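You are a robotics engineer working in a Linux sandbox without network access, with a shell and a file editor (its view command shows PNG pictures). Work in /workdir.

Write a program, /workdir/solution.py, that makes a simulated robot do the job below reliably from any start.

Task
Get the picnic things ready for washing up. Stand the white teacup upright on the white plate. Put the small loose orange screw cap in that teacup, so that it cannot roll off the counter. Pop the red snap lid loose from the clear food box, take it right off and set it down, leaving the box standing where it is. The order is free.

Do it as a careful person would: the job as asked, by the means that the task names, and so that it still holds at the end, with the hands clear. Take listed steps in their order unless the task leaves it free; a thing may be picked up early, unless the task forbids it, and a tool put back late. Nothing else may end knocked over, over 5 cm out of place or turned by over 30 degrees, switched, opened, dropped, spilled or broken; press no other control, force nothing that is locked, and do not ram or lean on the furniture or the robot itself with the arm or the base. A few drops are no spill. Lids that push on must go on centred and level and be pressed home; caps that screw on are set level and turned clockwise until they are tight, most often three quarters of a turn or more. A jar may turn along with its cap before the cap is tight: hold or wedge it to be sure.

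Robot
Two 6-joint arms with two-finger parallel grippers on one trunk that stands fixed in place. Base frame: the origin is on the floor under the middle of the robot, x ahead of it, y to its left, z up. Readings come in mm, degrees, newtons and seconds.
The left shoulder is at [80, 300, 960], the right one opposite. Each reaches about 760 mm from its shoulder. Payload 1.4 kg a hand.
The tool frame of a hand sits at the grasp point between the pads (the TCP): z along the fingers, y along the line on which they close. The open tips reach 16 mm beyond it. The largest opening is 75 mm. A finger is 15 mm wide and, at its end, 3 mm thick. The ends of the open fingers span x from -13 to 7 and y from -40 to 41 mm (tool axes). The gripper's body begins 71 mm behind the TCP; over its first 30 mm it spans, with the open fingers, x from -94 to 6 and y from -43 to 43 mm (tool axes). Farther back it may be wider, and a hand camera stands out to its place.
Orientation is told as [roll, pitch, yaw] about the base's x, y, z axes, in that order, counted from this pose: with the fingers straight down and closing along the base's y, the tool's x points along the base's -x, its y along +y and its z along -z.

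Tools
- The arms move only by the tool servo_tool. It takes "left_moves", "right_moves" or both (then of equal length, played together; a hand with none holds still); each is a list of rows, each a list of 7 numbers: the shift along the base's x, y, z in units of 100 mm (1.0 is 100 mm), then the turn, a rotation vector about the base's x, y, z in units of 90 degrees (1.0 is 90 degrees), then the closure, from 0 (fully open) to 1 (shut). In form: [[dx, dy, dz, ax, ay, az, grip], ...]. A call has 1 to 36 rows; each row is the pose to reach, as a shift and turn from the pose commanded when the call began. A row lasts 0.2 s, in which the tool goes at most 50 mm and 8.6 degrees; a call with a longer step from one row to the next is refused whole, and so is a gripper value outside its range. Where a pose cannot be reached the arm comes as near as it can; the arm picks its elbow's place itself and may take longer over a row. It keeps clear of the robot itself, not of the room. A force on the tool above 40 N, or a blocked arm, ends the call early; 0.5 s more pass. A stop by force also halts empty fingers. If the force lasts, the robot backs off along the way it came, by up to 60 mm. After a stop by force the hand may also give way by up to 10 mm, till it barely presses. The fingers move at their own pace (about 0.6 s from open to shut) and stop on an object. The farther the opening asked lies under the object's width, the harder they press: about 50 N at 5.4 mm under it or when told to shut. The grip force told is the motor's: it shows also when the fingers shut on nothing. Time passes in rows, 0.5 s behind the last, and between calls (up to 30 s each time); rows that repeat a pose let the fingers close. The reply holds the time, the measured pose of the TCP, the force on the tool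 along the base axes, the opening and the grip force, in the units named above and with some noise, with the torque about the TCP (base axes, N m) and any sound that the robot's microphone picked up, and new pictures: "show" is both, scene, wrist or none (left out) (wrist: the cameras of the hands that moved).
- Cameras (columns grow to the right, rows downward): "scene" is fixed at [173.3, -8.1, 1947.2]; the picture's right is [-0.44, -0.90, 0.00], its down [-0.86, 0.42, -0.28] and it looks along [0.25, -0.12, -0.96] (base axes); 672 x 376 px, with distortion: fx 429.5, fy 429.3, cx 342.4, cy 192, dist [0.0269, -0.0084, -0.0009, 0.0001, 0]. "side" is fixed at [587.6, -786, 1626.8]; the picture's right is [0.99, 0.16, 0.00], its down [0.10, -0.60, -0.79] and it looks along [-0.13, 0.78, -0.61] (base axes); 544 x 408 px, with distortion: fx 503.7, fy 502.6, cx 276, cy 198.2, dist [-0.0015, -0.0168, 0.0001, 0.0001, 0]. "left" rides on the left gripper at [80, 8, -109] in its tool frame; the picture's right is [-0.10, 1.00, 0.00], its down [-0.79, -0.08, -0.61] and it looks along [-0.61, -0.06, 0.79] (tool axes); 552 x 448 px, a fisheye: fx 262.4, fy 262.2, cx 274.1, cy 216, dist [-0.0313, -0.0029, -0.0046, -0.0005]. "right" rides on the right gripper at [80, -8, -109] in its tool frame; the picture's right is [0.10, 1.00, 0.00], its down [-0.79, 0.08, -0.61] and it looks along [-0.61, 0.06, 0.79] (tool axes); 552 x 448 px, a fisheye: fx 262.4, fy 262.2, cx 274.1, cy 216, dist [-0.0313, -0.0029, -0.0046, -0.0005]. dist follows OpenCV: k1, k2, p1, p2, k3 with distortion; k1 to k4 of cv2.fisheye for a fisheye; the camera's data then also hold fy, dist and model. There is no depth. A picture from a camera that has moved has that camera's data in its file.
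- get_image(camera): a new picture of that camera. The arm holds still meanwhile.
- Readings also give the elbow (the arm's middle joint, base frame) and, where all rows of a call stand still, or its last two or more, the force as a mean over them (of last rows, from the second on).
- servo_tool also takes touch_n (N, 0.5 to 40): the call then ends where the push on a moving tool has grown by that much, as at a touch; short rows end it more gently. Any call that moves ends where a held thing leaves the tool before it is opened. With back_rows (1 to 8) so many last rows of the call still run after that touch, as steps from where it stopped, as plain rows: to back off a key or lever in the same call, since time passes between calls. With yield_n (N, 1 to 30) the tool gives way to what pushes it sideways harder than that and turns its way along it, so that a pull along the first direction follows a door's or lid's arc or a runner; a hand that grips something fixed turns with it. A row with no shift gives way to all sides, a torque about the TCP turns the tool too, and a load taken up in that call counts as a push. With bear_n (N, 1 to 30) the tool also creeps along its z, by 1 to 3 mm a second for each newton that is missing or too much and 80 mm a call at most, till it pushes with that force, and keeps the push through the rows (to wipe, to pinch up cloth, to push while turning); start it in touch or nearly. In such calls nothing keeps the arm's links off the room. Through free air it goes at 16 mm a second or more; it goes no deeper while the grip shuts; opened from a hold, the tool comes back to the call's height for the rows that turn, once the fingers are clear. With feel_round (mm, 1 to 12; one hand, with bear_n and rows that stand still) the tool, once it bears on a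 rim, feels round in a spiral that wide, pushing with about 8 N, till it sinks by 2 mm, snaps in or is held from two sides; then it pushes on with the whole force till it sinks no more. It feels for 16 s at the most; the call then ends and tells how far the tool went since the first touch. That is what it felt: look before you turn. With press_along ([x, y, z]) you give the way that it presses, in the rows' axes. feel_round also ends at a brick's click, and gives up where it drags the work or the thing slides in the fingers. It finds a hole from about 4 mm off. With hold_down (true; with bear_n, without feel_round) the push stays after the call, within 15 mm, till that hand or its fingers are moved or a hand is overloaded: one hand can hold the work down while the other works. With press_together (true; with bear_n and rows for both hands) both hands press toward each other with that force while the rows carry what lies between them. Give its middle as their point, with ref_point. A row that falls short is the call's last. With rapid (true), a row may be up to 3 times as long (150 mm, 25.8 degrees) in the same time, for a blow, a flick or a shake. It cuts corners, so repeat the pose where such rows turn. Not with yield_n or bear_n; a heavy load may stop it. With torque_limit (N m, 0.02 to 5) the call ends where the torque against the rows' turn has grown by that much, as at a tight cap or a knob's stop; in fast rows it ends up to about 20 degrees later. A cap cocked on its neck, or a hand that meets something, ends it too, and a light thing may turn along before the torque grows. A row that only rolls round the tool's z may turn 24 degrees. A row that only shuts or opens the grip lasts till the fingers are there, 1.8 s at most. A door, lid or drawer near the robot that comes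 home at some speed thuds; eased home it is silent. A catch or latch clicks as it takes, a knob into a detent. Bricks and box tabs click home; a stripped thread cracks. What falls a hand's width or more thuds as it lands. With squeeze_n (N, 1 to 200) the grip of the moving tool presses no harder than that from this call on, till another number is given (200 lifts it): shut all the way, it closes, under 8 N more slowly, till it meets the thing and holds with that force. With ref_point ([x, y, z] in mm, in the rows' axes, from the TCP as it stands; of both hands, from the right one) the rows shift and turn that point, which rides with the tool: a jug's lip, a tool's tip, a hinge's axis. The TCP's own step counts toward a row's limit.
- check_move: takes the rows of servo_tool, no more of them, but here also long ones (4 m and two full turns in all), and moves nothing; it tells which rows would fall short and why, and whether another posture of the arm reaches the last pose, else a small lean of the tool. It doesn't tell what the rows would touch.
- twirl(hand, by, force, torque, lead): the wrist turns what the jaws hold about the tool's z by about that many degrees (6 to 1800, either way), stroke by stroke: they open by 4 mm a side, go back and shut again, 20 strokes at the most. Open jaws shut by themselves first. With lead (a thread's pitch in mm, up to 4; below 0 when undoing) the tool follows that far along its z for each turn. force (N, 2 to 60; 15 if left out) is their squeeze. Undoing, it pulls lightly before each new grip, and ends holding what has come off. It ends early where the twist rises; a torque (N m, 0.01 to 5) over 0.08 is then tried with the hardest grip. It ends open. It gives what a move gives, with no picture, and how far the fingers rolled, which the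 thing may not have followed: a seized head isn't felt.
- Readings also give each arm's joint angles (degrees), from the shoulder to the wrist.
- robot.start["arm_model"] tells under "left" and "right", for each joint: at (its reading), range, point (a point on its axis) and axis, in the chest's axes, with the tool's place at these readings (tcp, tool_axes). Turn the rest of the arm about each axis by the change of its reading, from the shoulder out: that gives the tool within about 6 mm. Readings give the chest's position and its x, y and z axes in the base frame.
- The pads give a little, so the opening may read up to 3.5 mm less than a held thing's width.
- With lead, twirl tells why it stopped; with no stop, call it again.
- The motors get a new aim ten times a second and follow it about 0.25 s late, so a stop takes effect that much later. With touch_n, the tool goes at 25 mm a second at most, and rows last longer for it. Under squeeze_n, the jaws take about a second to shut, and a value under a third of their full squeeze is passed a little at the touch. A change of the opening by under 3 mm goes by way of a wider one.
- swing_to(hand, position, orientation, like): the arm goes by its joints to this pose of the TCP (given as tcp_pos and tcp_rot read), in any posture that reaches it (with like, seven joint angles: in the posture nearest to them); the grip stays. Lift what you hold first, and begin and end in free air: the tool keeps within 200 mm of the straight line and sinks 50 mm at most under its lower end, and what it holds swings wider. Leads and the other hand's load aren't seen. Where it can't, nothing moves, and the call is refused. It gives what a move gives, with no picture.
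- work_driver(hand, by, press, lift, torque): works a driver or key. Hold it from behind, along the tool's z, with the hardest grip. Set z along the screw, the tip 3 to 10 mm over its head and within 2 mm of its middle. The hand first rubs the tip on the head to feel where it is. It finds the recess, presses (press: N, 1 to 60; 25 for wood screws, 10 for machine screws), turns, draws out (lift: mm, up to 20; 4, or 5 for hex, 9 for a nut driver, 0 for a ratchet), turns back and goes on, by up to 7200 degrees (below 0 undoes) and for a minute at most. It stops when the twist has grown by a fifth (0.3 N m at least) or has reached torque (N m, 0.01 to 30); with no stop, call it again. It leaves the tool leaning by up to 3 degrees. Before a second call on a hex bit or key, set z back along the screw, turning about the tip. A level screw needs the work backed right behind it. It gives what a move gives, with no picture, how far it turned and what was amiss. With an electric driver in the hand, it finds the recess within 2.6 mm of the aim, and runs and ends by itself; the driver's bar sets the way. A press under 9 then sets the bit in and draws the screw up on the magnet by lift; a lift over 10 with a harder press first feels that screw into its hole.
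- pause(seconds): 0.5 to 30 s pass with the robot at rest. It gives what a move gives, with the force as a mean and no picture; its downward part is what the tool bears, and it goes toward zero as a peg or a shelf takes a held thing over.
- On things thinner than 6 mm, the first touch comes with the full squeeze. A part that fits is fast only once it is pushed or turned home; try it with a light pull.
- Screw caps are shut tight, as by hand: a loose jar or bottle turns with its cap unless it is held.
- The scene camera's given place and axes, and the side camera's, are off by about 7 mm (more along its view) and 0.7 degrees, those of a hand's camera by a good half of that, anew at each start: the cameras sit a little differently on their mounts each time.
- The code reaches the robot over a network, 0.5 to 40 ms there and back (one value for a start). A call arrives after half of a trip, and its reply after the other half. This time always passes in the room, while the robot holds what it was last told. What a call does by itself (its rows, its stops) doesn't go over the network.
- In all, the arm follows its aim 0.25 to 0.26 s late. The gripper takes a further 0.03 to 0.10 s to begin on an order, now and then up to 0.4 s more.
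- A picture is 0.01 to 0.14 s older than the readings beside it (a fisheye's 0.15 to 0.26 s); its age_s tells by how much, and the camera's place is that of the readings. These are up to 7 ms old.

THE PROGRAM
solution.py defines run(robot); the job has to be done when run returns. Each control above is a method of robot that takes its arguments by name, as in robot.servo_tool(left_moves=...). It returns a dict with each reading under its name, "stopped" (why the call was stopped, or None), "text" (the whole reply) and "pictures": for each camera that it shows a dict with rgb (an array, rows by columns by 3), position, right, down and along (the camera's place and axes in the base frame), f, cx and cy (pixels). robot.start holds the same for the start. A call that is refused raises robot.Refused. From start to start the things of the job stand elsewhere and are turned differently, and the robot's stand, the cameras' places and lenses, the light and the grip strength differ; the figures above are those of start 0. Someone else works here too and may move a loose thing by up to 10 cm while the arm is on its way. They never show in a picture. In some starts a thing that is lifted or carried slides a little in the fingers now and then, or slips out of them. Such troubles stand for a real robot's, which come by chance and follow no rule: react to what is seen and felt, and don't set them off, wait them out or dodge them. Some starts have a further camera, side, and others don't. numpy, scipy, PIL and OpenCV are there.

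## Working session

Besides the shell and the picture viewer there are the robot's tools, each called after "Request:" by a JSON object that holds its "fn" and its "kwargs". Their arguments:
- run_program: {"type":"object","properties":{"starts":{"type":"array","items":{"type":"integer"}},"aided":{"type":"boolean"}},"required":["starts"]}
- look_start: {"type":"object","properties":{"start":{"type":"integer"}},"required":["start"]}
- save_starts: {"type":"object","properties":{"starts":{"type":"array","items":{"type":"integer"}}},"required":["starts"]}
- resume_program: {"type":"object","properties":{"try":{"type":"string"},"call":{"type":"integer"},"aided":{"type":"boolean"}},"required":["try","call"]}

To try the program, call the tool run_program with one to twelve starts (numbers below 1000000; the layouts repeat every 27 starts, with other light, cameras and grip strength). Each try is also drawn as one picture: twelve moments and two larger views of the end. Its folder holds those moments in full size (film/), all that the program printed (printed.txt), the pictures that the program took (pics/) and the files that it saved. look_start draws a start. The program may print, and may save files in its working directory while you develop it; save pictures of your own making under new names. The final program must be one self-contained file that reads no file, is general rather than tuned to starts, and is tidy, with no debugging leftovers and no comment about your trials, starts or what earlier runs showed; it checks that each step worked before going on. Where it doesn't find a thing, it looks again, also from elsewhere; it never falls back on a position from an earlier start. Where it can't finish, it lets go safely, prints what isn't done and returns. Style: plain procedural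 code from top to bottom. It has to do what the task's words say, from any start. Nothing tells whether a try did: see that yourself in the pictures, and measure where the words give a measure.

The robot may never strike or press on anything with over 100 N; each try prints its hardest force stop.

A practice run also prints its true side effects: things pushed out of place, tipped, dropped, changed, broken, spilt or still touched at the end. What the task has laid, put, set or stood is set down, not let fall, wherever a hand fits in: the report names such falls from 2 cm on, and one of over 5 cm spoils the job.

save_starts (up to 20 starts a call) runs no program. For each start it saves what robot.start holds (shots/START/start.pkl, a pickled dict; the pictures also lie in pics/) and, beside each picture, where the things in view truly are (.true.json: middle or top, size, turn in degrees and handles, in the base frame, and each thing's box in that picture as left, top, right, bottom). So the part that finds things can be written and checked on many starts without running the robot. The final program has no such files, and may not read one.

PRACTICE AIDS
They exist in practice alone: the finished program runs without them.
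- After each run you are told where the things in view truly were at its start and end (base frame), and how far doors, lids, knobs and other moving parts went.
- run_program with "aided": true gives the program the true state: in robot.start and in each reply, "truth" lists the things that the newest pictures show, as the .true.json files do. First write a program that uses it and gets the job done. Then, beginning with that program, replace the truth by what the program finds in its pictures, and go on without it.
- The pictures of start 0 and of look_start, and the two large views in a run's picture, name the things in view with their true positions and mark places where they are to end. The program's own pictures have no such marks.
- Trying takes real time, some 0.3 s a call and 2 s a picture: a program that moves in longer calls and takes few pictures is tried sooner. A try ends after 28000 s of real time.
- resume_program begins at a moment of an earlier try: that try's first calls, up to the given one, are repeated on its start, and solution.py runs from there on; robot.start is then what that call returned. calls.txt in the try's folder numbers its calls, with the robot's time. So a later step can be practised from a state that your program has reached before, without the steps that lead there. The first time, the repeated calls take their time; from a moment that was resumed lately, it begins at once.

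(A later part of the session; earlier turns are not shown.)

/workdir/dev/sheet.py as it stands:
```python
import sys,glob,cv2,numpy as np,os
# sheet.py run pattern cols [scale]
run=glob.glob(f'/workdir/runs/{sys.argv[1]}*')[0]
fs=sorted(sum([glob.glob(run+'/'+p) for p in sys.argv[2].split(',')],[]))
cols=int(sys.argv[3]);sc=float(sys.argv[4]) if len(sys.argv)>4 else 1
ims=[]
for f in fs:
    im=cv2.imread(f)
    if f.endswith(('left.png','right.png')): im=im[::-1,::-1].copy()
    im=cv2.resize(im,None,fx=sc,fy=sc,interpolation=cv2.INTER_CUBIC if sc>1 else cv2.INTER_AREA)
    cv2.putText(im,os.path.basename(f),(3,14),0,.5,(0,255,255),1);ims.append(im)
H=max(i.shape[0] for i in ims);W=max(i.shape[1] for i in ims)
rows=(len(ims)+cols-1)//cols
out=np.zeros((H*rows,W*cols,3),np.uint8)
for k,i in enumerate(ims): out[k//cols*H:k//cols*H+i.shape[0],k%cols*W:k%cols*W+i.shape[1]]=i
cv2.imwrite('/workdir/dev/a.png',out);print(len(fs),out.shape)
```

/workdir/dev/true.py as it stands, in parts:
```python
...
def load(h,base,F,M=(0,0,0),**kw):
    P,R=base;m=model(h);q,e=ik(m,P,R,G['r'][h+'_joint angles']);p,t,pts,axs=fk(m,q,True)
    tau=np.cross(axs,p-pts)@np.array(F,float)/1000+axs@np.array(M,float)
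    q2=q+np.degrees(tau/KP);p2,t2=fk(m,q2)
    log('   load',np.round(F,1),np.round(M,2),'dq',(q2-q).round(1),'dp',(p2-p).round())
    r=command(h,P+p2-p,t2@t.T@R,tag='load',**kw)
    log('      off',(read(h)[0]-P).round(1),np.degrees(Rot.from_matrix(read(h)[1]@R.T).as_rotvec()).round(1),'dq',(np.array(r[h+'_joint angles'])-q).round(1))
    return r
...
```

View /workdir/dev/a.png

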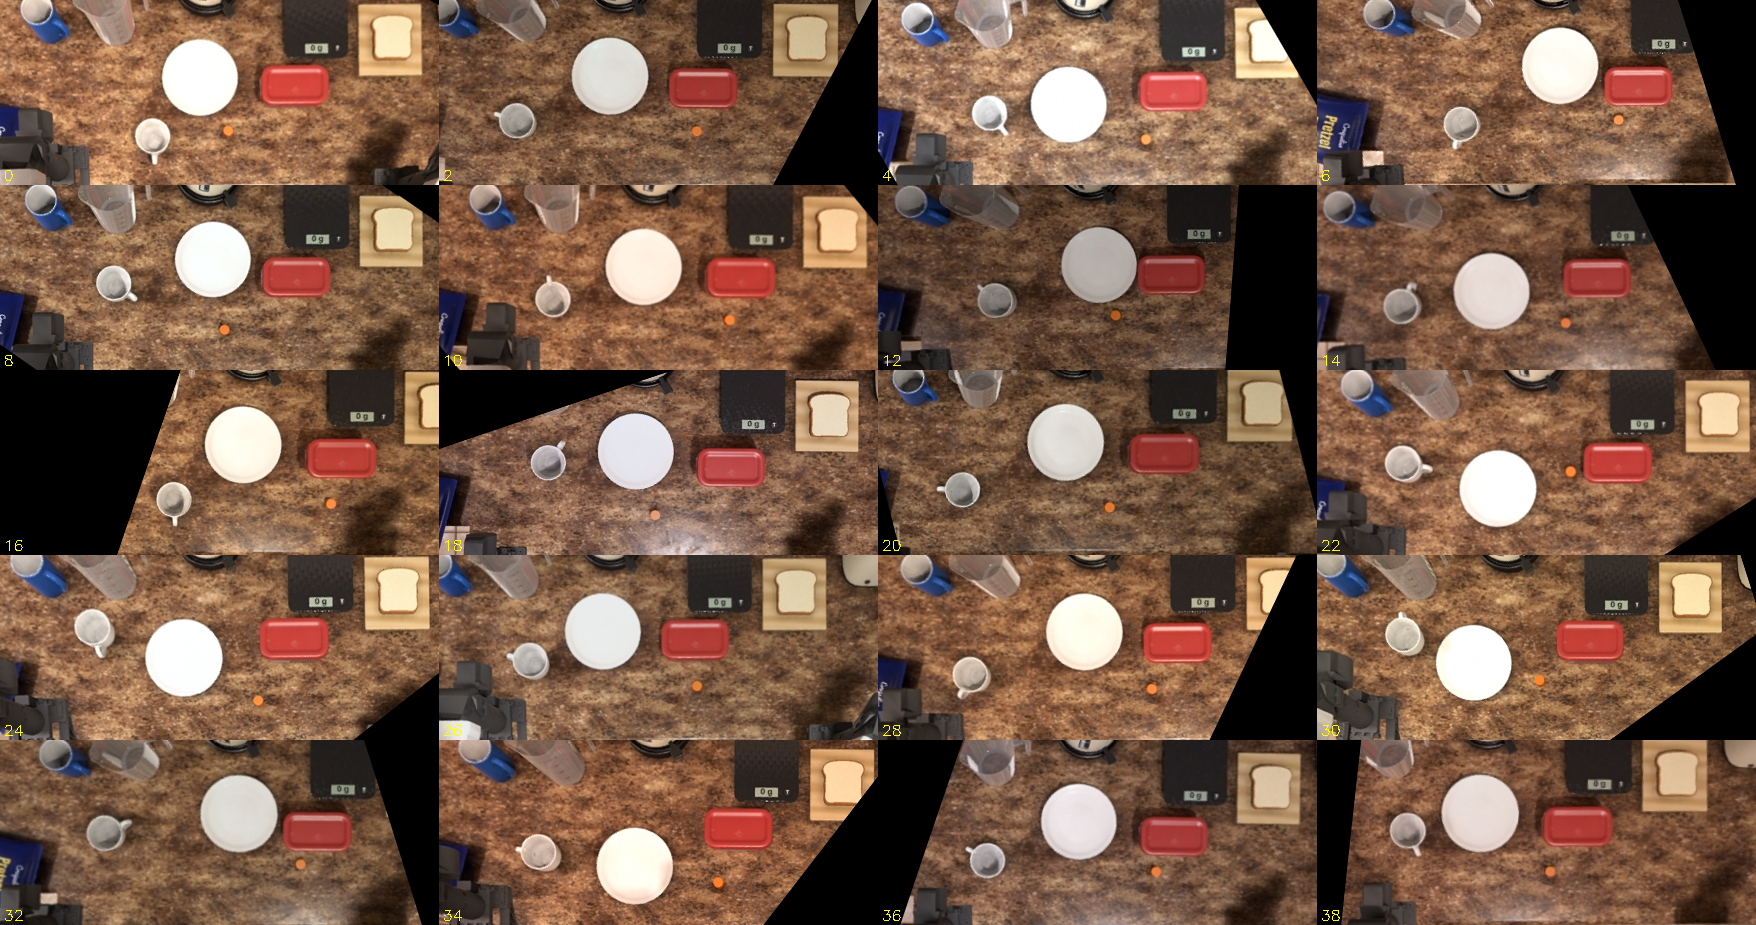

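```bash
cd /workdir; ls; ls dev; wc -l dev/*.py; cat dev/mk.sh dev/show.sh; cat dev/kin.py dev/cam.py dev/reg.py
```

```text
dev
pics
runs
shots
solution.py
start0
V.npy
a.png
base.py
cam.py
cams.pkl
e1.py
e10.py
e11.py
e12.py
e13.py
e2.py
e3.py
e4.py
e5.py
e6.py
e7.py
e8.py
e9.py
err.pkl
fitlid.py
kin.py
m0.png
m1.png
m2.png
mk.sh
reg.py
sheet.py
show.sh
summ.py
t1.py
t10.py
t11.py
t12.py
t2.py
t3.py
t4.py
t5.py
t6.py
t7.py
t8.py
t9.py
true.py
   44 dev/base.py
   26 dev/cam.py
   15 dev/e1.py
    7 dev/e10.py
   22 dev/e11.py
   17 dev/e12.py
   10 dev/e13.py
   11 dev/e2.py
   15 dev/e3.py
   27 dev/e4.py
   17 dev/e5.py
   15 dev/e6.py
   14 dev/e7.py
   25 dev/e8.py
   23 dev/e9.py
   36 dev/fitlid.py
   35 dev/kin.py
   61 dev/reg.py
   16 dev/sheet.py
   11 dev/summ.py
   10 dev/t1.py
   14 dev/t10.py
   14 dev/t11.py
    7 dev/t12.py
   16 dev/t2.py
   17 dev/t3.py
   13 dev/t4.py
   12 dev/t5.py
   52 dev/t6.py
   16 dev/t7.py
   14 dev/t8.py
   17 dev/t9.py
  141 dev/true.py
  790 total
cd /workdir; cat dev/kin.py dev/cam.py dev/reg.py dev/base.py dev/true.py dev/$1.py > solution.py
cd /workdir; R=$(ls -d runs/*|tail -1); echo $R; grep -v '^go\|want\|stops so far: .$' $R/log.txt | cut -c1-220 | sed 's/stop=None//' | tail -${4:-100}; python3 dev/sheet.py $(basename $R) "$1" $2 $3
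import numpy as np
from scipy.spatial.transform import Rotation as Rot
from scipy.optimize import least_squares
DOWN=np.diag([-1.,1.,-1.])
def rot_of(rpy): return Rot.from_euler('xyz',rpy,degrees=True).as_matrix()@DOWN
def rpy_of(R): return Rot.from_matrix(R@DOWN).as_euler('xyz',degrees=True)
def rv(axis,deg):
    a=np.asarray(axis,float); return Rot.from_rotvec(a/np.linalg.norm(a)*np.radians(deg)).as_matrix()
CH=np.array([0,0,960.])
def fk(m,q,full=False):
    R=np.eye(3);t=np.zeros(3);pts=[];axs=[]
    for i in range(7):
        a=np.array(m['axis'][i]);p=np.array(m['point'][i])
        pts.append(R@p+t+CH);axs.append(R@a)
        if i==2: continue
        r=rv(a,q[i]-m['at'][i])
        t=t+R@(p-r@p);R=R@r
    P=R@np.array(m['tcp'])+t+CH; T=R@np.array(m['tool_axes']).T
    return (P,T,np.array(pts),np.array(axs)) if full else (P,T)
def ik(m,P,T,q0=None):
    q=np.array(m['at'] if q0 is None else q0,float);lo,hi=np.array(m['range']).T
    for it in range(60):
        p,t,pts,axs=fk(m,q,True)
        e=np.r_[P-p,200*Rot.from_matrix(T@t.T).as_rotvec()]
        if np.linalg.norm(e)<.2:break
        J=np.vstack([np.cross(axs,p-pts).T,200*axs.T])
        for k in range(2):
            d=np.degrees(J.T@np.linalg.solve(J@J.T+100*np.eye(6),e))
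            blk=((q<=lo)&(d<0))|((q>=hi)&(d>0))
            J[:,blk]=0
        d*=min(1,20/np.abs(d).max())
        q=np.clip(q+d,lo,hi)
    return q,np.linalg.norm(e)
def pose(az,tilt,roll=0):
    return rv([0,0,1],az)@rv([0,1,0],-tilt)@rv([0,0,1],roll)@DOWN
import numpy as np, cv2
def axes(c): return np.array([c['right'],c['down'],c['along']],float)
def project(c,P):
    P=np.asarray(P,float);v=(P-np.array(c['position']))@axes(c).T
    k=c.get('dist',[0]*5)
    if c.get('model')=='fisheye':
        r=np.hypot(v[...,0],v[...,1])+1e-9;t=np.arctan2(r,v[...,2])
        s=t*(1+k[0]*t**2+k[1]*t**4+k[2]*t**6+k[3]*t**8)/r
        x,y=v[...,0]*s,v[...,1]*s
    else:
        a,b=v[...,0]/v[...,2],v[...,1]/v[...,2];r2=a*a+b*b
        s=1+k[0]*r2+k[1]*r2**2+k[4]*r2**3
        x=a*s+2*k[2]*a*b+k[3]*(r2+2*a*a);y=b*s+k[2]*(r2+2*b*b)+2*k[3]*a*b
    return np.stack([c['cx']+c['f']*x,c['cy']+c.get('fy',c['f'])*y],-1)
def rays(c,px):
    px=np.asarray(px,float).reshape(-1,1,2)
    K=np.array([[c['f'],0,c['cx']],[0,c.get('fy',c['f']),c['cy']],[0,0,1]])
    if c.get('model')=='fisheye':
        x=(px[:,0]-K[:2,2])/np.diag(K)[:2];d=np.linalg.norm(x,axis=1)+1e-9;t=d.copy();k=c['dist']
        for i in range(12): t=d/(1+k[0]*t**2+k[1]*t**4+k[2]*t**6+k[3]*t**8)
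        v=np.c_[x/d[:,None]*np.sin(t)[:,None],np.cos(t)]
    else:
        x=cv2.undistortPoints(px,K,np.array(c['dist'],float))[:,0];v=np.c_[x,np.ones(len(x))];v/=np.linalg.norm(v,axis=1)[:,None]
    return v@axes(c)
def on_plane(c,px,z):
    v=rays(c,px);return np.array(c['position'])+v*((z-c['position'][2])/v[:,2])[:,None]
COUNTER=914.
CELL=2.
MAP_X=np.arange(300,900,CELL);MAP_Y=np.arange(-760,560,CELL)
def grain(gray,valid):
    """Band-passed log brightness: the counter's pattern without light and shade."""
    w=valid.astype(np.float32);g=np.log(gray+8)*w
    fine=cv2.GaussianBlur(g,(0,0),.7)/(cv2.GaussianBlur(w,(0,0),.7)+1e-4)
    broad=cv2.GaussianBlur(g,(0,0),4)/(cv2.GaussianBlur(w,(0,0),4)+1e-4)
    return np.clip(fine-broad,-.5,.5)*w
def top_view(c,z,xs,ys,img=None):
    X,Y=np.meshgrid(xs,ys,indexing='ij')
    m=project(c,np.dstack([X,Y,np.full_like(X,z)])).astype(np.float32)
    img=c['rgb'] if img is None else img
    h,w=img.shape[:2]
    ok=(m[...,0]>1)&(m[...,0]<w-2)&(m[...,1]>1)&(m[...,1]<h-2)
    if c.get('model')=='fisheye': ok&=np.hypot(m[...,0]-c['cx'],m[...,1]-c['cy'])<262
    return cv2.remap(img,m[...,0],m[...,1],cv2.INTER_LINEAR),ok
def gray_of(c): return c['rgb'].astype(np.float32).mean(2)
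def counter_map(c):
    g,ok=top_view(c,COUNTER,MAP_X,MAP_Y,gray_of(c))
    return grain(g,ok)
def moved(c,d):
    """The camera turned about itself by d[:3] (radians) and shifted by d[3:]."""
    A=axes(c)@Rot.from_rotvec(d[:3]).as_matrix().T
    return {**c,'position':np.array(c['position'])+d[3:],'right':A[0],'down':A[1],'along':A[2]}
def matches(ref,c,search,half=11):
    C=c['position'];span=min(330,3.5*(C[2]-COUNTER)+60)
    ix=np.nonzero(abs(MAP_X-C[0])<span)[0];iy=np.nonzero(abs(MAP_Y-C[1])<span)[0]
    if len(ix)<30 or len(iy)<30: return np.zeros((0,3)),np.zeros((0,2)),np.zeros(0)
    xs=np.repeat(MAP_X[ix],2)+np.tile([-CELL/4,CELL/4],len(ix));ys=np.repeat(MAP_Y[iy],2)+np.tile([-CELL/4,CELL/4],len(iy))
    g,ok=top_view(c,COUNTER,xs,ys,gray_of(c))
    g=cv2.resize(cv2.GaussianBlur(g,(0,0),1.5),(len(iy),len(ix)),interpolation=cv2.INTER_AREA);ok=ok[::2,::2]&ok[1::2,1::2]
    g=grain(g,ok);P=[];Q=[];S=[]
    for i in range(half,len(ix)-half,half):
        for j in range(half,len(iy)-half,half):
            if ok[i-half:i+half+1,j-half:j+half+1].mean()<.9: continue
            t=g[i-half:i+half+1,j-half:j+half+1]
            I,J=ix[i],iy[j];a0,b0=max(0,I-half-search),max(0,J-half-search)
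            win=ref[a0:I+half+search+1,b0:J+half+search+1]
            if t.std()<.02: continue
            s=cv2.matchTemplate(win,t,cv2.TM_CCOEFF_NORMED)
            a,b=np.unravel_index(s.argmax(),s.shape)
            if s[a,b]<.5 or a in(0,s.shape[0]-1) or b in(0,s.shape[1]-1): continue
            da=.5*(s[a-1,b]-s[a+1,b])/(s[a-1,b]-2*s[a,b]+s[a+1,b]-1e-9);db=.5*(s[a,b-1]-s[a,b+1])/(s[a,b-1]-2*s[a,b]+s[a,b+1]-1e-9)
            P.append([MAP_X[0]+CELL*(a0+half+a+da),MAP_Y[0]+CELL*(b0+half+b+db),COUNTER]);Q.append([MAP_X[I],MAP_Y[J],COUNTER]);S.append(s[a,b])
    return np.array(P).reshape(-1,3),np.array(Q).reshape(-1,3),np.array(S)
def register(ref,c,verbose=False):
    good=0
    for search,tol in((22,5),(8,3),(4,1.5),(3,1.2)):
        P,Q,S=matches(ref,c,search)
        if len(P)<8: return c,0
        H,inl=cv2.findHomography(Q[:,:2]-c['position'][:2],P[:,:2]-c['position'][:2],cv2.RANSAC,tol,maxIters=3000)
        if H is None or inl.sum()<8: return c,0
        keep=inl[:,0]>0;P,V=P[keep],Q[keep]-c['position']
        def miss(d):
            C=c['position']+d[3:];v=V@Rot.from_rotvec(d[:3]).as_matrix().T
            return np.r_[(C+v*((COUNTER-C[2])/v[:,2])[:,None]-P)[:,:2].ravel(),d[:3]*5,d[3:]*.02]
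        f=least_squares(miss,np.zeros(6),loss='soft_l1',x_scale=[.01]*3+[1]*3)
        c=moved(c,f.x);e=np.linalg.norm(f.fun[:-6].reshape(-1,2),axis=1);good=int((e<1.5).sum())
        if verbose:print('   ',len(keep),keep.sum(),good,np.median(e).round(2),np.degrees(f.x[:3]).round(2),f.x[3:].round(1))
    return c,good
```

```bash
cd /workdir; cat dev/base.py dev/true.py dev/e12.py dev/e13.py
```

```text
import pickle, time
import cv2
G={}
LOG=open('log.txt','w',buffering=1)
def log(*a): print(*a,file=LOG)
def note(r):
    G['r']={**G.get('r',{}),**r}
    G.setdefault('log',[]).append({k:v for k,v in r.items() if k not in('pictures',)})
    return r
def init(robot):
    G['robot']=robot; note(robot.start)
    G['grip']={h:max(0.,min(1.,1-robot.start[h+'_opening']/75)) if robot.start[h+'_finger_force']<3 else 1. for h in('left','right')}
    G['n']=0
def now(h):
    r=G['r']; return np.array(r[h+'_tcp_pos']),rot_of(r[h+'_tcp_rot'])
def say(h,tag=''):
    r=G['r']
    log(f"{tag:12s} t={r['t']:.1f} {h[0]} p={r[h+'_tcp_pos']} r={r[h+'_tcp_rot']} F={r[h+'_contact_force']} T={r[h+'_wrist_torque']} o={r[h+'_opening']} f={r[h+'_finger_force']} stop={r['stopped']}")
    ex=[l for l in r['text'].split('\n') if not l.startswith(('left_','right_','t:','chest','left joints allow','right joints allow'))]
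    if ex: log('      ',' | '.join(ex)[:500])
def rel(h,dp,dr=(0,0,0),grip=None,step=30,turn=7,hold=0,tag='rel',**kw):
    dp=np.array(dp,float);dr=np.array(dr,float)
    if grip is not None:G['grip'][h]=grip
    n=max(1,int(np.ceil(max(np.linalg.norm(dp)/step,np.linalg.norm(dr)/turn))))
    n=min(n,36-hold)
    rows=[[*map(float,dp*min(i,n)/n/100),*map(float,dr*min(i,n)/n/90),float(G['grip'][h])] for i in range(1,n+1+hold)]
    r=note(G['robot'].servo_tool(**{h+'_moves':rows},**kw));say(h,tag);return r
def go(h,P,R=None,fix=1,tag='go',**kw):
    for k in range(1+fix):
        p,t=now(h)
        dr=np.zeros(3) if R is None else np.degrees(Rot.from_matrix(R@t.T).as_rotvec())
        if k and np.linalg.norm(P-p)<1.5 and np.linalg.norm(dr)<1:break
        r=rel(h,np.array(P)-p,dr,tag=tag,**kw)
        if r['stopped']:break
    return r
def pic(c,tag=''):
    r=note(G['robot'].get_image(camera=c));p=r['pictures'][c]
    G['n']+=1
    pickle.dump(G['r'],open(f"pic_{G['n']:02d}_{c}_{tag}.pkl",'wb'))
    return p
def truth(name):
    for r in G['log'][::-1]:
        for t in r.get('truth',[]) or []:
            if t['name']==name:return t
from scipy.optimize import minimize
from scipy.ndimage import map_coordinates
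FINGER=np.array([[8.3,23.2,-62.7],[8.3,22.1,-54.7],[8.3,6.8,-17.7],[8.3,3.2,-0.7],[8.3,1.9,9.9],[6.8,0,13.1],[-1.2,0,13.8],[-14.4,0,2.3],[-25.5,0,-14.7],[-39.4,0,-35.7]])
def toolcam(r,h):
    c=r['pictures'][h];P,T=np.array(r[h+'_tcp_pos']),rot_of(r[h+'_tcp_rot']);A=axes(c)@T
    return {**c,'position':(c['position']-P)@T,'right':A[0],'down':A[1],'along':A[2]}
def mount(r,h):
    c=toolcam(r,h);op=r[h+'_opening'];pts=[];tan=[]
    for s in(1,-1):
        W=(FINGER+[0,op/2,0])*[1,s,1]
        for a,b in zip(W[:-1],W[1:]):
            pts.append(a+(np.arange(8)+.5)[:,None]/8*(b-a));tan.append(np.tile((b-a)*.01*s,(8,1)))
    P,Tn=np.vstack(pts),np.vstack(tan)
    l=np.log(cv2.GaussianBlur(c['rgb'].astype(np.float32),(0,0),.6)+20);m=l.mean(2,keepdims=True);img=(l-m)*3+m
    t=project(c,P+Tn)-project(c,P);L=np.linalg.norm(t,axis=1,keepdims=True);n=t[:,::-1]*[1,-1]/L;w=np.sqrt(L.reshape(-1,8).mean(1))
    def score(D):
        a=project(c,P+D[:,None]);v=[cv2.remap(img,(a+k*n).astype(np.float32),None,cv2.INTER_LINEAR) for k in(.8,-.8)]
        g=(v[0]-v[1]).reshape(len(D),-1,8,3).mean(2)
        return (np.sqrt(np.linalg.norm(g,axis=2)+.02)*w).sum(1)
    d=np.zeros(3)
    for span,n1,n2 in((10,21,7),(1.5,7,9),(.4,5,7)):
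        g=np.linspace(-span,span,n1);D=d+np.stack(np.meshgrid(g,g,np.linspace(-1.5*span,1.5*span,n2)),-1).reshape(-1,3)@axes(c)
        d=D[score(D).argmax()]
    return c['position']-d,axes(c)
def begin(robot):
    init(robot);st=robot.start;G['ref']=counter_map(st['pictures']['scene']);G['mount']={};G['err']={}
    for h in('left','right'):
        G['mount'][h]=mount(st,h);G['err'][h]=(np.zeros(3),np.eye(3));fix_pose(h,st['pictures'][h])
def read(h):
    r=G['r']; return np.array(r[h+'_tcp_pos']),rot_of(r[h+'_tcp_rot'])
def now(h):
    p,t=read(h);dp,dR=G['err'][h];return p+dp,dR@t
def fix_pose(h,c):
    p,t=now(h);m,A=G['mount'][h];B=A@t.T
    c={**c,'position':p+t@m,'right':B[0],'down':B[1],'along':B[2]}
    c2,n=register(G['ref'],c)
    if n>=15:
        T=axes(c2).T@np.linalg.inv(A.T);T=Rot.from_matrix(T).as_matrix();P=c2['position']-T@m;p0,t0=read(h);G['err'][h]=(P-p0,T@t0.T);c=c2
    log('   look',h,n,'true',now(h)[0].round(1),rpy_of(now(h)[1]).round(1),'moved',(now(h)[0]-p).round(1));c['n']=n
    return c
def look(h,tag=''):
    c=fix_pose(h,pic(h,tag));pickle.dump(c,open(f"cam_{G['n']:02d}_{h}.pkl",'wb'));return c
def go(h,P,R=None,fix=1,tag='go',tol=1.2,**kw):
    P=np.array(P,float)
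    for k in range(1+fix):
        p,t=now(h)
        dr=np.zeros(3) if R is None else np.degrees(Rot.from_matrix(R@t.T).as_rotvec())
        if k and np.linalg.norm(P-p)<tol and np.linalg.norm(dr)<1.5:break
        g=.7 if k else 1
        r=rel(h,(P-p)*g,dr*g,tag=tag,**kw)
        if r['stopped']:break
    log('      at',now(h)[0].round(1),'want',P.round(1))
    return r
def red_mask(c):
    f=cv2.GaussianBlur(c['rgb'].astype(np.float32),(0,0),.7);R,Gr,B=f[...,0],f[...,1],f[...,2]
    return (R-Gr>.40*R+4)&(Gr-B<.22*(R-Gr))
def lid_pts(x,y,yaw,a=84,b=48,r=28,z0=965,z1=982,e=5):
    t=np.radians(np.arange(0,91,10.));o=[]
    for z,k in((z0,0),(z1-e,0),(z1-.3*e,.3*e),(z1,e)):
        for sx,sy in((1,1),(1,-1),(-1,-1),(-1,1)):
            o.append(np.c_[sx*(a-r+(r-k)*np.cos(t)),sy*(b-r+(r-k)*np.sin(t)),0*t+z])
    return np.vstack(o)@rv([0,0,1],yaw).T+[x,y,0]
def hull_dist(c,V,pts):
    C=c['position'];z=pts.mean(0)-C;Dd=np.linalg.norm(z);z=z/Dd;x=np.cross(z,[0.1,0.9,.3]);x/=np.linalg.norm(x);B=np.array([x,np.cross(z,x)]).T
    p=(pts-C)@B/((pts-C)@z)[:,None]*Dd;q=V@B/(V@z)[:,None]*Dd
    H=p[cv2.convexHull(p.astype(np.float32),returnPoints=False)[:,0]];E=np.roll(H,-1,0)-H;N=E[:,::-1]*[1,-1]/np.linalg.norm(E,axis=1,keepdims=True)
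    return (q@N.T-(N*H).sum(1)).max(1)
def find_lid(c,p0=None):
    m=cv2.morphologyEx(red_mask(c).astype(np.uint8),cv2.MORPH_OPEN,np.ones((3,3)))
    k=max(cv2.findContours(m,0,cv2.CHAIN_APPROX_NONE)[0],key=cv2.contourArea)[:,0]
    if p0 is None:p0=[*on_plane(c,k,978).mean(0)[:2],90]
    V=rays(c,k);res=lambda p:hull_dist(c,V,lid_pts(*p))+.3
    f=least_squares(res,p0,loss='soft_l1');f=least_squares(res,f.x,loss='cauchy',f_scale=.7)
    log('   lid',f.x.round(1),np.median(abs(f.fun)).round(2));return f.x
def tl():
    o=[]
    for n in('lid','food box'):
        t=truth(n)
        if t:o.append(f"{n} {t['centre']} yaw {t['yaw']} tilt {t.get('tilt')}")
    log('   TRUTH',*o)
def strain(h,P,R,d,n,step,stop=None,tag='strain',**kw):
    d=np.array(d,float)
    for i in range(n):
        p,t=now(h);e=P-p;e-=d*(e@d)
        r=rel(h,.7*e+d*step,.8*np.degrees(Rot.from_matrix(R@t.T).as_rotvec()),step=4,tag=tag,**kw)
        log('      at',now(h)[0].round(1),r[h+'_joint angles'])
        if r['stopped'] or (stop and -np.dot(r[h+'_contact_force'],d)>stop):break
KP=np.array([80,80,1,80,10,10,10.])
def cmd_of(h):
    if h not in G.setdefault('cmd',{}):G['cmd'][h]=read(h)
    return G['cmd'][h]
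_rel=rel
def rel(h,dp,dr=(0,0,0),**kw):
    P,R=cmd_of(h);r=_rel(h,dp,dr,**kw)
    G['cmd'][h]=read(h) if r['stopped'] else (P+np.array(dp,float),Rot.from_rotvec(np.radians(np.array(dr,float))).as_matrix()@R)
    return r
def command(h,P,R,**kw):
    p,t=cmd_of(h);return rel(h,P-p,np.degrees(Rot.from_matrix(R@t.T).as_rotvec()),**kw)
def relax(h,**kw): return command(h,*read(h),tag='relax',**kw)
def model(h): return G['robot'].start['arm_model'][h] if 'arm_model' in G['robot'].start else G['am'][h]
def load(h,base,F,M=(0,0,0),**kw):
    P,R=base;m=model(h);q,e=ik(m,P,R,G['r'][h+'_joint angles']);p,t,pts,axs=fk(m,q,True)
    tau=np.cross(axs,p-pts)@np.array(F,float)/1000+axs@np.array(M,float)
    q2=q+np.degrees(tau/KP);p2,t2=fk(m,q2)
    log('   load',np.round(F,1),np.round(M,2),'dq',(q2-q).round(1),'dp',(p2-p).round())
    r=command(h,P+p2-p,t2@t.T@R,tag='load',**kw)
    log('      off',(read(h)[0]-P).round(1),np.degrees(Rot.from_matrix(read(h)[1]@R.T).as_rotvec()).round(1),'dq',(np.array(r[h+'_joint angles'])-q).round(1))
    return r
def best_ik(h,P,R,near=None):
    m=model(h);lo,hi=np.array(m['range']).T;q0=np.array(G['r'][h+'_joint angles']) if near is None else np.array(near,float);out=[]
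    az=np.degrees(np.arctan2(P[1]-m['point'][0][1],P[0]-60))*m['axis'][0][2]
    for seed in [q0]+[[az,50,0,40,a,b,c] for a in(-40,40) for b in(50,130) for c in(-90,0,90)]:
        q,e=ik(m,P,R,seed)
        if e<1: out.append((np.abs(q-q0).sum()+50*np.maximum(0,8-np.minimum(q-lo,hi-q)[[0,1,3,4,5,6]]).sum(),q))
    return min(out,key=lambda t:t[0])[1] if out else None
def travel(h,P,R,near=None,grip=None,step=40,turn=8,**kw):
    dp,dR=G['err'][h];P=np.array(P,float)-dp;R=dR.T@R;m=model(h)
    q0=np.array(G['r'][h+'_joint angles']);q1=best_ik(h,P,R,near);log('   travel',h,q0,'->',None if q1 is None else q1.round())
    if grip is not None:G['grip'][h]=grip
    p0,t0=read(h);f0,r0=fk(m,q0);ep=p0-f0;er=Rot.from_matrix(t0@r0.T).as_rotvec()
    path=[]
    for s in np.linspace(0,1,201):
        p,t=fk(m,q0+s*(q1-q0));path.append((p+ep*(1-s),Rot.from_rotvec(er*(1-s)).as_matrix()@t))
    keep=[path[0]]
    for a,b in zip(path[:-1],path[1:]):
        if np.linalg.norm(b[0]-keep[-1][0])>step or np.degrees(Rot.from_matrix(b[1]@keep[-1][1].T).magnitude())>turn:keep.append(a)
    keep.append(path[-1])
    while len(keep)>1:
        (p0,t0),part=keep[0],keep[1:17];keep=keep[16:]
        rows=[[*map(float,(p-p0)/100),*map(float,np.degrees(Rot.from_matrix(t@t0.T).as_rotvec())/90),float(G['grip'][h])] for p,t in part]
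        c=cmd_of(h);r=note(G['robot'].servo_tool(**{h+'_moves':rows},**kw));say(h,'travel')
        G['cmd'][h]=(c[0]+part[-1][0]-p0,part[-1][1]@t0.T@c[1])
    log('      joints',r[h+'_joint angles'])
def dirv(az): return np.array([np.cos(np.radians(az)),np.sin(np.radians(az)),0])
def boxpose():
    t=truth('food box');return np.array(t['centre'])*[1,1,0]+G['off'],rv([0,0,1],t['yaw']+90)
def resume(robot,s,errs):
    st=pickle.load(open(f'/workdir/shots/{s}/start.pkl','rb'));G['r']={k:v for k,v in st.items()};G['robot']=robot;note(robot.start);G['n']=0
    G['am']=st['arm_model'];G['ref']=counter_map(st['pictures']['scene']);G['mount']={h:mount(st,h) for h in('left','right')}
    r=note(robot.pause(seconds=.5));G['grip']={h:1. if r[h+'_finger_force']>2 else max(0.,1-r[h+'_opening']/75) for h in('left','right')}
    G['err']={h:(np.array(errs.get(h,[0,0,0]),float),np.eye(3)) for h in('left','right')}
def inbox(h):
    O,B=boxpose();p,t=now(h);w=G['r'][h+'_opening']/2
    return [((p+t@np.array([7,s*w,13.])-O)@B).round(1).tolist() for s in(-1,1)],round(truth('food box')['yaw']+180-(rpy_of(t)[2]+180)),truth('food box')['tilt']
def run(robot):
    begin(robot);h='right'
    L=find_lid(robot.start['pictures']['scene'])
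    travel(h,[430,L[1],1060],pose(0,40));L=find_lid(look(h),L);O=np.array([L[0],L[1],0]);G['off']=O-np.array(truth('food box')['centre'])*[1,1,0]
    travel(h,O+[-45,-120,1010],pose(62,38,180));look(h);go(h,O+[-30,-100,945],pose(66,36,180),fix=0);look(h)
    az=67.5;R=pose(az,36,180);a=dirv(az);c=dirv(az-90);P=O+[-6,-46.5,922]-R@np.array([7,0,13])
    go(h,P-25*a,R,fix=1);look(h)
    go(h,P-8*a,R,fix=1,step=8);go(h,P,R,fix=1,step=4);look(h);print(inbox(h),(boxpose()[0]-O)[:2])
    for f in (6,25):
        r=rel(h,[0,0,0],grip=1,hold=6,tag='shut',squeeze_n=f);look(h);print('   ',f,r[h+'_opening'],r[h+'_finger_force'],inbox(h),(boxpose()[0]-O)[:2])
    for i in range(12):
        r=rel(h,[0,0,-1.5],-2*c,turn=1,ref_point=list(map(float,read(h)[1]@np.array([7,0,13]))),tag='lever');look(h)
        print(i,rpy_of(now(h)[1]).round(1),r[h+'_opening'],r[h+'_wrist_torque'],inbox(h),(boxpose()[0]-O)[:2],'reach' in r['text'],'pop' in r['text'])
        if 'pop' in r['text']:print([l for l in r['text'].split('\n') if 'pop' in l],[k for k in r if 'left' not in k and 'right' not in k]);break
def st(tag):
    r=G['r'];print(tag,now('right')[0].round(1),r['right_opening'],*[f"{n} {truth(n)['centre']} {truth(n)['yaw']} {truth(n)['tilt']}" for n in('lid','food box')],r.get('heard'),r['stopped'])
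def run(robot):
    resume(robot,0,{'right':[27,12,-25]});h='right';look(h);look(h);st('start');O=np.array([588.4,-234,0])
    R=pose(0,80,-90);tip=R@np.array([3,0,13.5])
    go(h,O+[-48,0,975]-tip,R,fix=0,step=6);look(h);go(h,O+[-45,0,975]-tip,R,fix=2,tol=.6);look(h);st('in')
    rel(h,[0,0,0],grip=1,hold=6,tag='shut',squeeze_n=12);st('shut')
    for i in range(10):
        rel(h,[0,0,6],step=3);st('lift')
    look(h);pic('side')
```

View /workdir/start0/pics/000_scene.png

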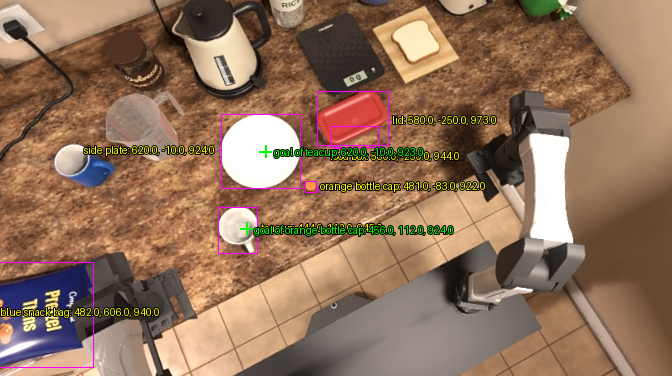

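View /workdir/start0/pics/000_side.png

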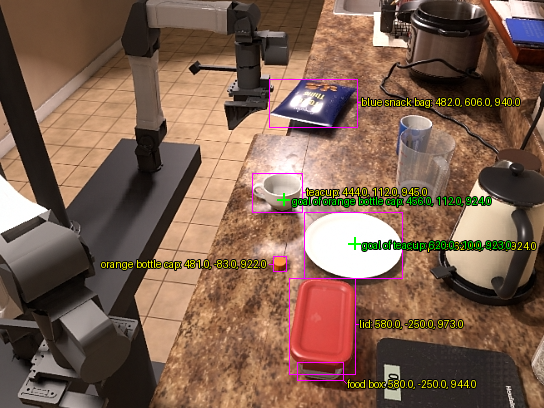

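```bash
cd /workdir; cat dev/sheet.py dev/t12.py dev/t9.py dev/summ.py; cat shots/0/pics/*scene.true.json | python3 -c "import json,sys; d=json.load(sys.stdin); [print(t) for t in d['things']]; print([k for k in d])"; ls shots/0/pics; ls runs/021_start0; python3 -c "
import pickle
s=pickle.load(open('shots/0/start.pkl','rb'))
print(s.keys()); print(s['arm_model']['left']); print(s['text'])"
```

```text
import sys,glob,cv2,numpy as np,os
# sheet.py run pattern cols [scale]
run=glob.glob(f'/workdir/runs/{sys.argv[1]}*')[0]
fs=sorted(sum([glob.glob(run+'/'+p) for p in sys.argv[2].split(',')],[]))
cols=int(sys.argv[3]);sc=float(sys.argv[4]) if len(sys.argv)>4 else 1
ims=[]
for f in fs:
    im=cv2.imread(f)
    if f.endswith(('left.png','right.png')): im=im[::-1,::-1].copy()
    im=cv2.resize(im,None,fx=sc,fy=sc,interpolation=cv2.INTER_CUBIC if sc>1 else cv2.INTER_AREA)
    cv2.putText(im,os.path.basename(f),(3,14),0,.5,(0,255,255),1);ims.append(im)
H=max(i.shape[0] for i in ims);W=max(i.shape[1] for i in ims)
rows=(len(ims)+cols-1)//cols
out=np.zeros((H*rows,W*cols,3),np.uint8)
for k,i in enumerate(ims): out[k//cols*H:k//cols*H+i.shape[0],k%cols*W:k%cols*W+i.shape[1]]=i
cv2.imwrite('/workdir/dev/a.png',out);print(len(fs),out.shape)
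exec(open('/workdir/dev/kin.py').read());exec(open('/workdir/dev/cam.py').read());exec(open('/workdir/dev/reg.py').read())
import pickle
ims=[]
for s in range(0,40,2):
    c=pickle.load(open(f'/workdir/shots/{s}/start.pkl','rb'))['pictures']['scene']
    g,ok=top_view(c,945,np.arange(820,340,-2.6),np.arange(520,-620,-2.6));g=g[:,:,::-1].copy();cv2.putText(g,str(s),(3,180),0,.5,(0,255,255),1);ims.append(g)
cv2.imwrite('/workdir/dev/a.png',np.vstack([np.hstack(ims[i*4:i*4+4]) for i in range(5)]))
exec(open('/workdir/dev/kin.py').read());exec(open('/workdir/dev/cam.py').read())
import pickle
D=pickle.load(open('/workdir/dev/cams.pkl','rb'))
def persp(c,tgt,W,H,sc):
    C=np.array(c['position']);z=np.array(tgt)-C;Dd=np.linalg.norm(z);z/=Dd;x=np.cross(z,[0,0,1]);x/=np.linalg.norm(x);y=np.cross(z,x)
    u,v=np.meshgrid(np.arange(W)-W//2,np.arange(H)-H//2);F=Dd*sc
    m=project(c,C+u[...,None]*x+v[...,None]*y+F*z).astype(np.float32)
    im=cv2.remap(c['rgb'][:,:,::-1].copy(),m[...,0],m[...,1],cv2.INTER_CUBIC)
    def pp(p):
        d=np.array(p)-C;return np.stack([W//2+F*(d@x)/(d@z),H//2+F*(d@y)/(d@z)],-1)
    return im,pp
if __name__=='__main__':
  ims=[]
  for s,t in((1,[490,280,945]),(4,[530,211,945])):
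    for h,c,o in [x for x in D[s][1] if x[0]=='left'][:]:
        im,_=persp(c,t,320,240,2.2);cv2.putText(im,str(len(ims)),(3,14),0,.5,(0,255,255),1);ims.append(im)
  cv2.imwrite('/workdir/dev/a.png',np.vstack([np.hstack(ims[i*6:i*6+6]) for i in range(6)]))
import json,pickle,glob,os,sys
import numpy as np
for s in range(40):
    d=pickle.load(open(f'shots/{s}/start.pkl','rb'))
    T={}
    for f in glob.glob(f'shots/{s}/pics/*.true.json'):
        for t in json.load(open(f))['things']: T[t['name']]=t
    def g(n):
        t=T.get(n)
        return f"{n[:6]} {[int(x) for x in t['centre']]} {[int(x) for x in t['size']]} y{t['yaw']:.0f}" if t else n+' none'
    print(s,[k for k in d if k in('side',)],g('teacup'),'|',g('side plate'),'|',g('orange bottle cap'),'|',g('lid'),'|',[n for n in T if n not in('teacup','side plate','orange bottle cap','lid','food box')])
{'name': 'teacup', 'centre': [444.0, 112.0, 945.0], 'size': [112.0, 86.0, 62.0], 'yaw': -178.0, 'tilt': 0, 'foot_top_z': [914.0, 976.0], 'handles': [[392.0, 110.0, 954.0]], 'box': [218, 207, 257, 253]}
{'name': 'side plate', 'centre': [620.0, -10.0, 924.0], 'size': [200.0, 197.0, 20.0], 'yaw': -90.0, 'tilt': 0, 'foot_top_z': [914.0, 934.0], 'box': [221, 114, 300, 188]}
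{'name': 'orange bottle cap', 'centre': [481.0, -83.0, 922.0], 'size': [27.0, 26.0, 16.0], 'yaw': 51.0, 'tilt': 0, 'foot_top_z': [914.0, 930.0], 'box': [305, 181, 316, 192]}
{'name': 'food box', 'centre': [580.0, -250.0, 944.0], 'size': [162.0, 90.0, 61.0], 'yaw': -90.0, 'tilt': 0, 'foot_top_z': [914.0, 975.0], 'box': [330, 126, 379, 147]}
{'name': 'blue snack bag', 'centre': [482.0, 606.0, 940.0], 'size': [190.0, 52.0, 270.0], 'yaw': 166.0, 'tilt': 90, 'foot_top_z': [914.0, 966.0], 'box': [-3, 262, 93, 367]}
{'name': 'lid', 'centre': [580.0, -250.0, 973.0], 'size': [170.0, 98.0, 17.0], 'yaw': -90.0, 'tilt': 0, 'foot_top_z': [965.0, 982.0], 'box': [317, 91, 388, 145]}
{'name': 'towel drawer', 'centre': [629.0, 399.0, 783.0], 'handles': [[418.0, 400.0, 796.0]], 'moves': 'slides', 'axis': [-1.0, 0.0, 0.0], 'now': -0.0, 'shut_open': [0.0, 450.0]}
['time_s', 'things']
000_left.json
000_left.png
000_left.true.json
000_right.json
000_right.png
000_right.true.json
000_scene.json
000_scene.png
000_scene.true.json
000_side.json
000_side.png
000_side.true.json
calls.txt
cam_01_right.pkl
cam_02_right.pkl
cam_03_right.pkl
cam_04_right.pkl
cam_05_right.pkl
film
film.png
log.txt
pic_01_right_.pkl
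pic_02_right_.pkl
pic_03_right_.pkl
pic_04_right_.pkl
pic_05_right_.pkl
pic_06_side_.pkl
pics
printed.txt
solution.py
dict_keys(['stopped', 'text', 't', 'left_tcp_pos', 'left_tcp_rot', 'left_contact_force', 'left_wrist_torque', 'left_opening', 'left_finger_force', 'left_joint angles', 'left_elbow', 'right_tcp_pos', 'right_tcp_rot', 'right_contact_force', 'right_wrist_torque', 'right_opening', 'right_finger_force', 'right_joint angles', 'right_elbow', 'chest position', 'chest axes', 'pictures', 'arm_model'])
{'at': [0.05, 4.87, 0.0, 87.73, 87.47, 90.31, -0.24], 'range': [[-148.0, 173.0], [-88.0, 118.0], [0.0, 0.0], [2.0, 175.0], [-88.0, 88.0], [2.0, 178.0], [-118.0, 118.0]], 'point': [[60.0, 300.0, -40.9], [80.0, 300.0, 0.0], [80.0, 300.0, 0.0], [102.4, 299.9, 263.0], [349.9, 299.7, 311.9], [389.3, 299.7, 237.9], [349.7, 299.9, 202.6]], 'axis': [[0.0, 0.0, -1.0], [0.0009, 1.0, 0.0], [0.0, 0.0, 0.0], [0.0009, 1.0, 0.0], [0.0009, 1.0, 0.0], [1.0, -0.0009, -0.0011], [0.0011, -0.0054, 1.0]], 'slides': [False, False, False, False, False, False, False], 'tcp': [305.6, 300.9, 71.6], 'tool_axes': [[-1.0, 0.0051, 0.0011], [0.0051, 1.0, 0.0054], [-0.0011, 0.0054, -1.0]]}
t: 0.0
left_tcp_pos: [305.6, 300.8, 1031.6]
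left_tcp_rot: [0.3, 0.1, -0.3]
left_contact_force: [-0.6, 0.0, 0.1]
left_wrist_torque: [0.02, -0.02, 0.01]
left_opening: 74.9
left_finger_force: 0.0
left_joint angles: [0.1, 4.9, 0.0, 87.7, 87.5, 90.3, -0.2]
left_elbow: [103.1, 299.1, 1226.2]
right_tcp_pos: [242.0, -464.4, 1034.1]
right_tcp_rot: [-0.7, -1.4, -0.2]
right_contact_force: [-0.5, -0.4, 1.4]
right_wrist_torque: [-0.01, 0.0, 0.03]
right_opening: 75.1
right_finger_force: 0.1
right_joint angles: [-36.2, 1.3, 0.0, 90.7, 86.4, 89.7, -36.0]
right_elbow: [81.4, -316.9, 1224.9]
chest position: [-0.2, 0.0, 959.9]
chest axes: [[1.0, 0.0, 0.0], [0.0, 1.0, 0.0], [0.0, 0.0, 1.0]]
```

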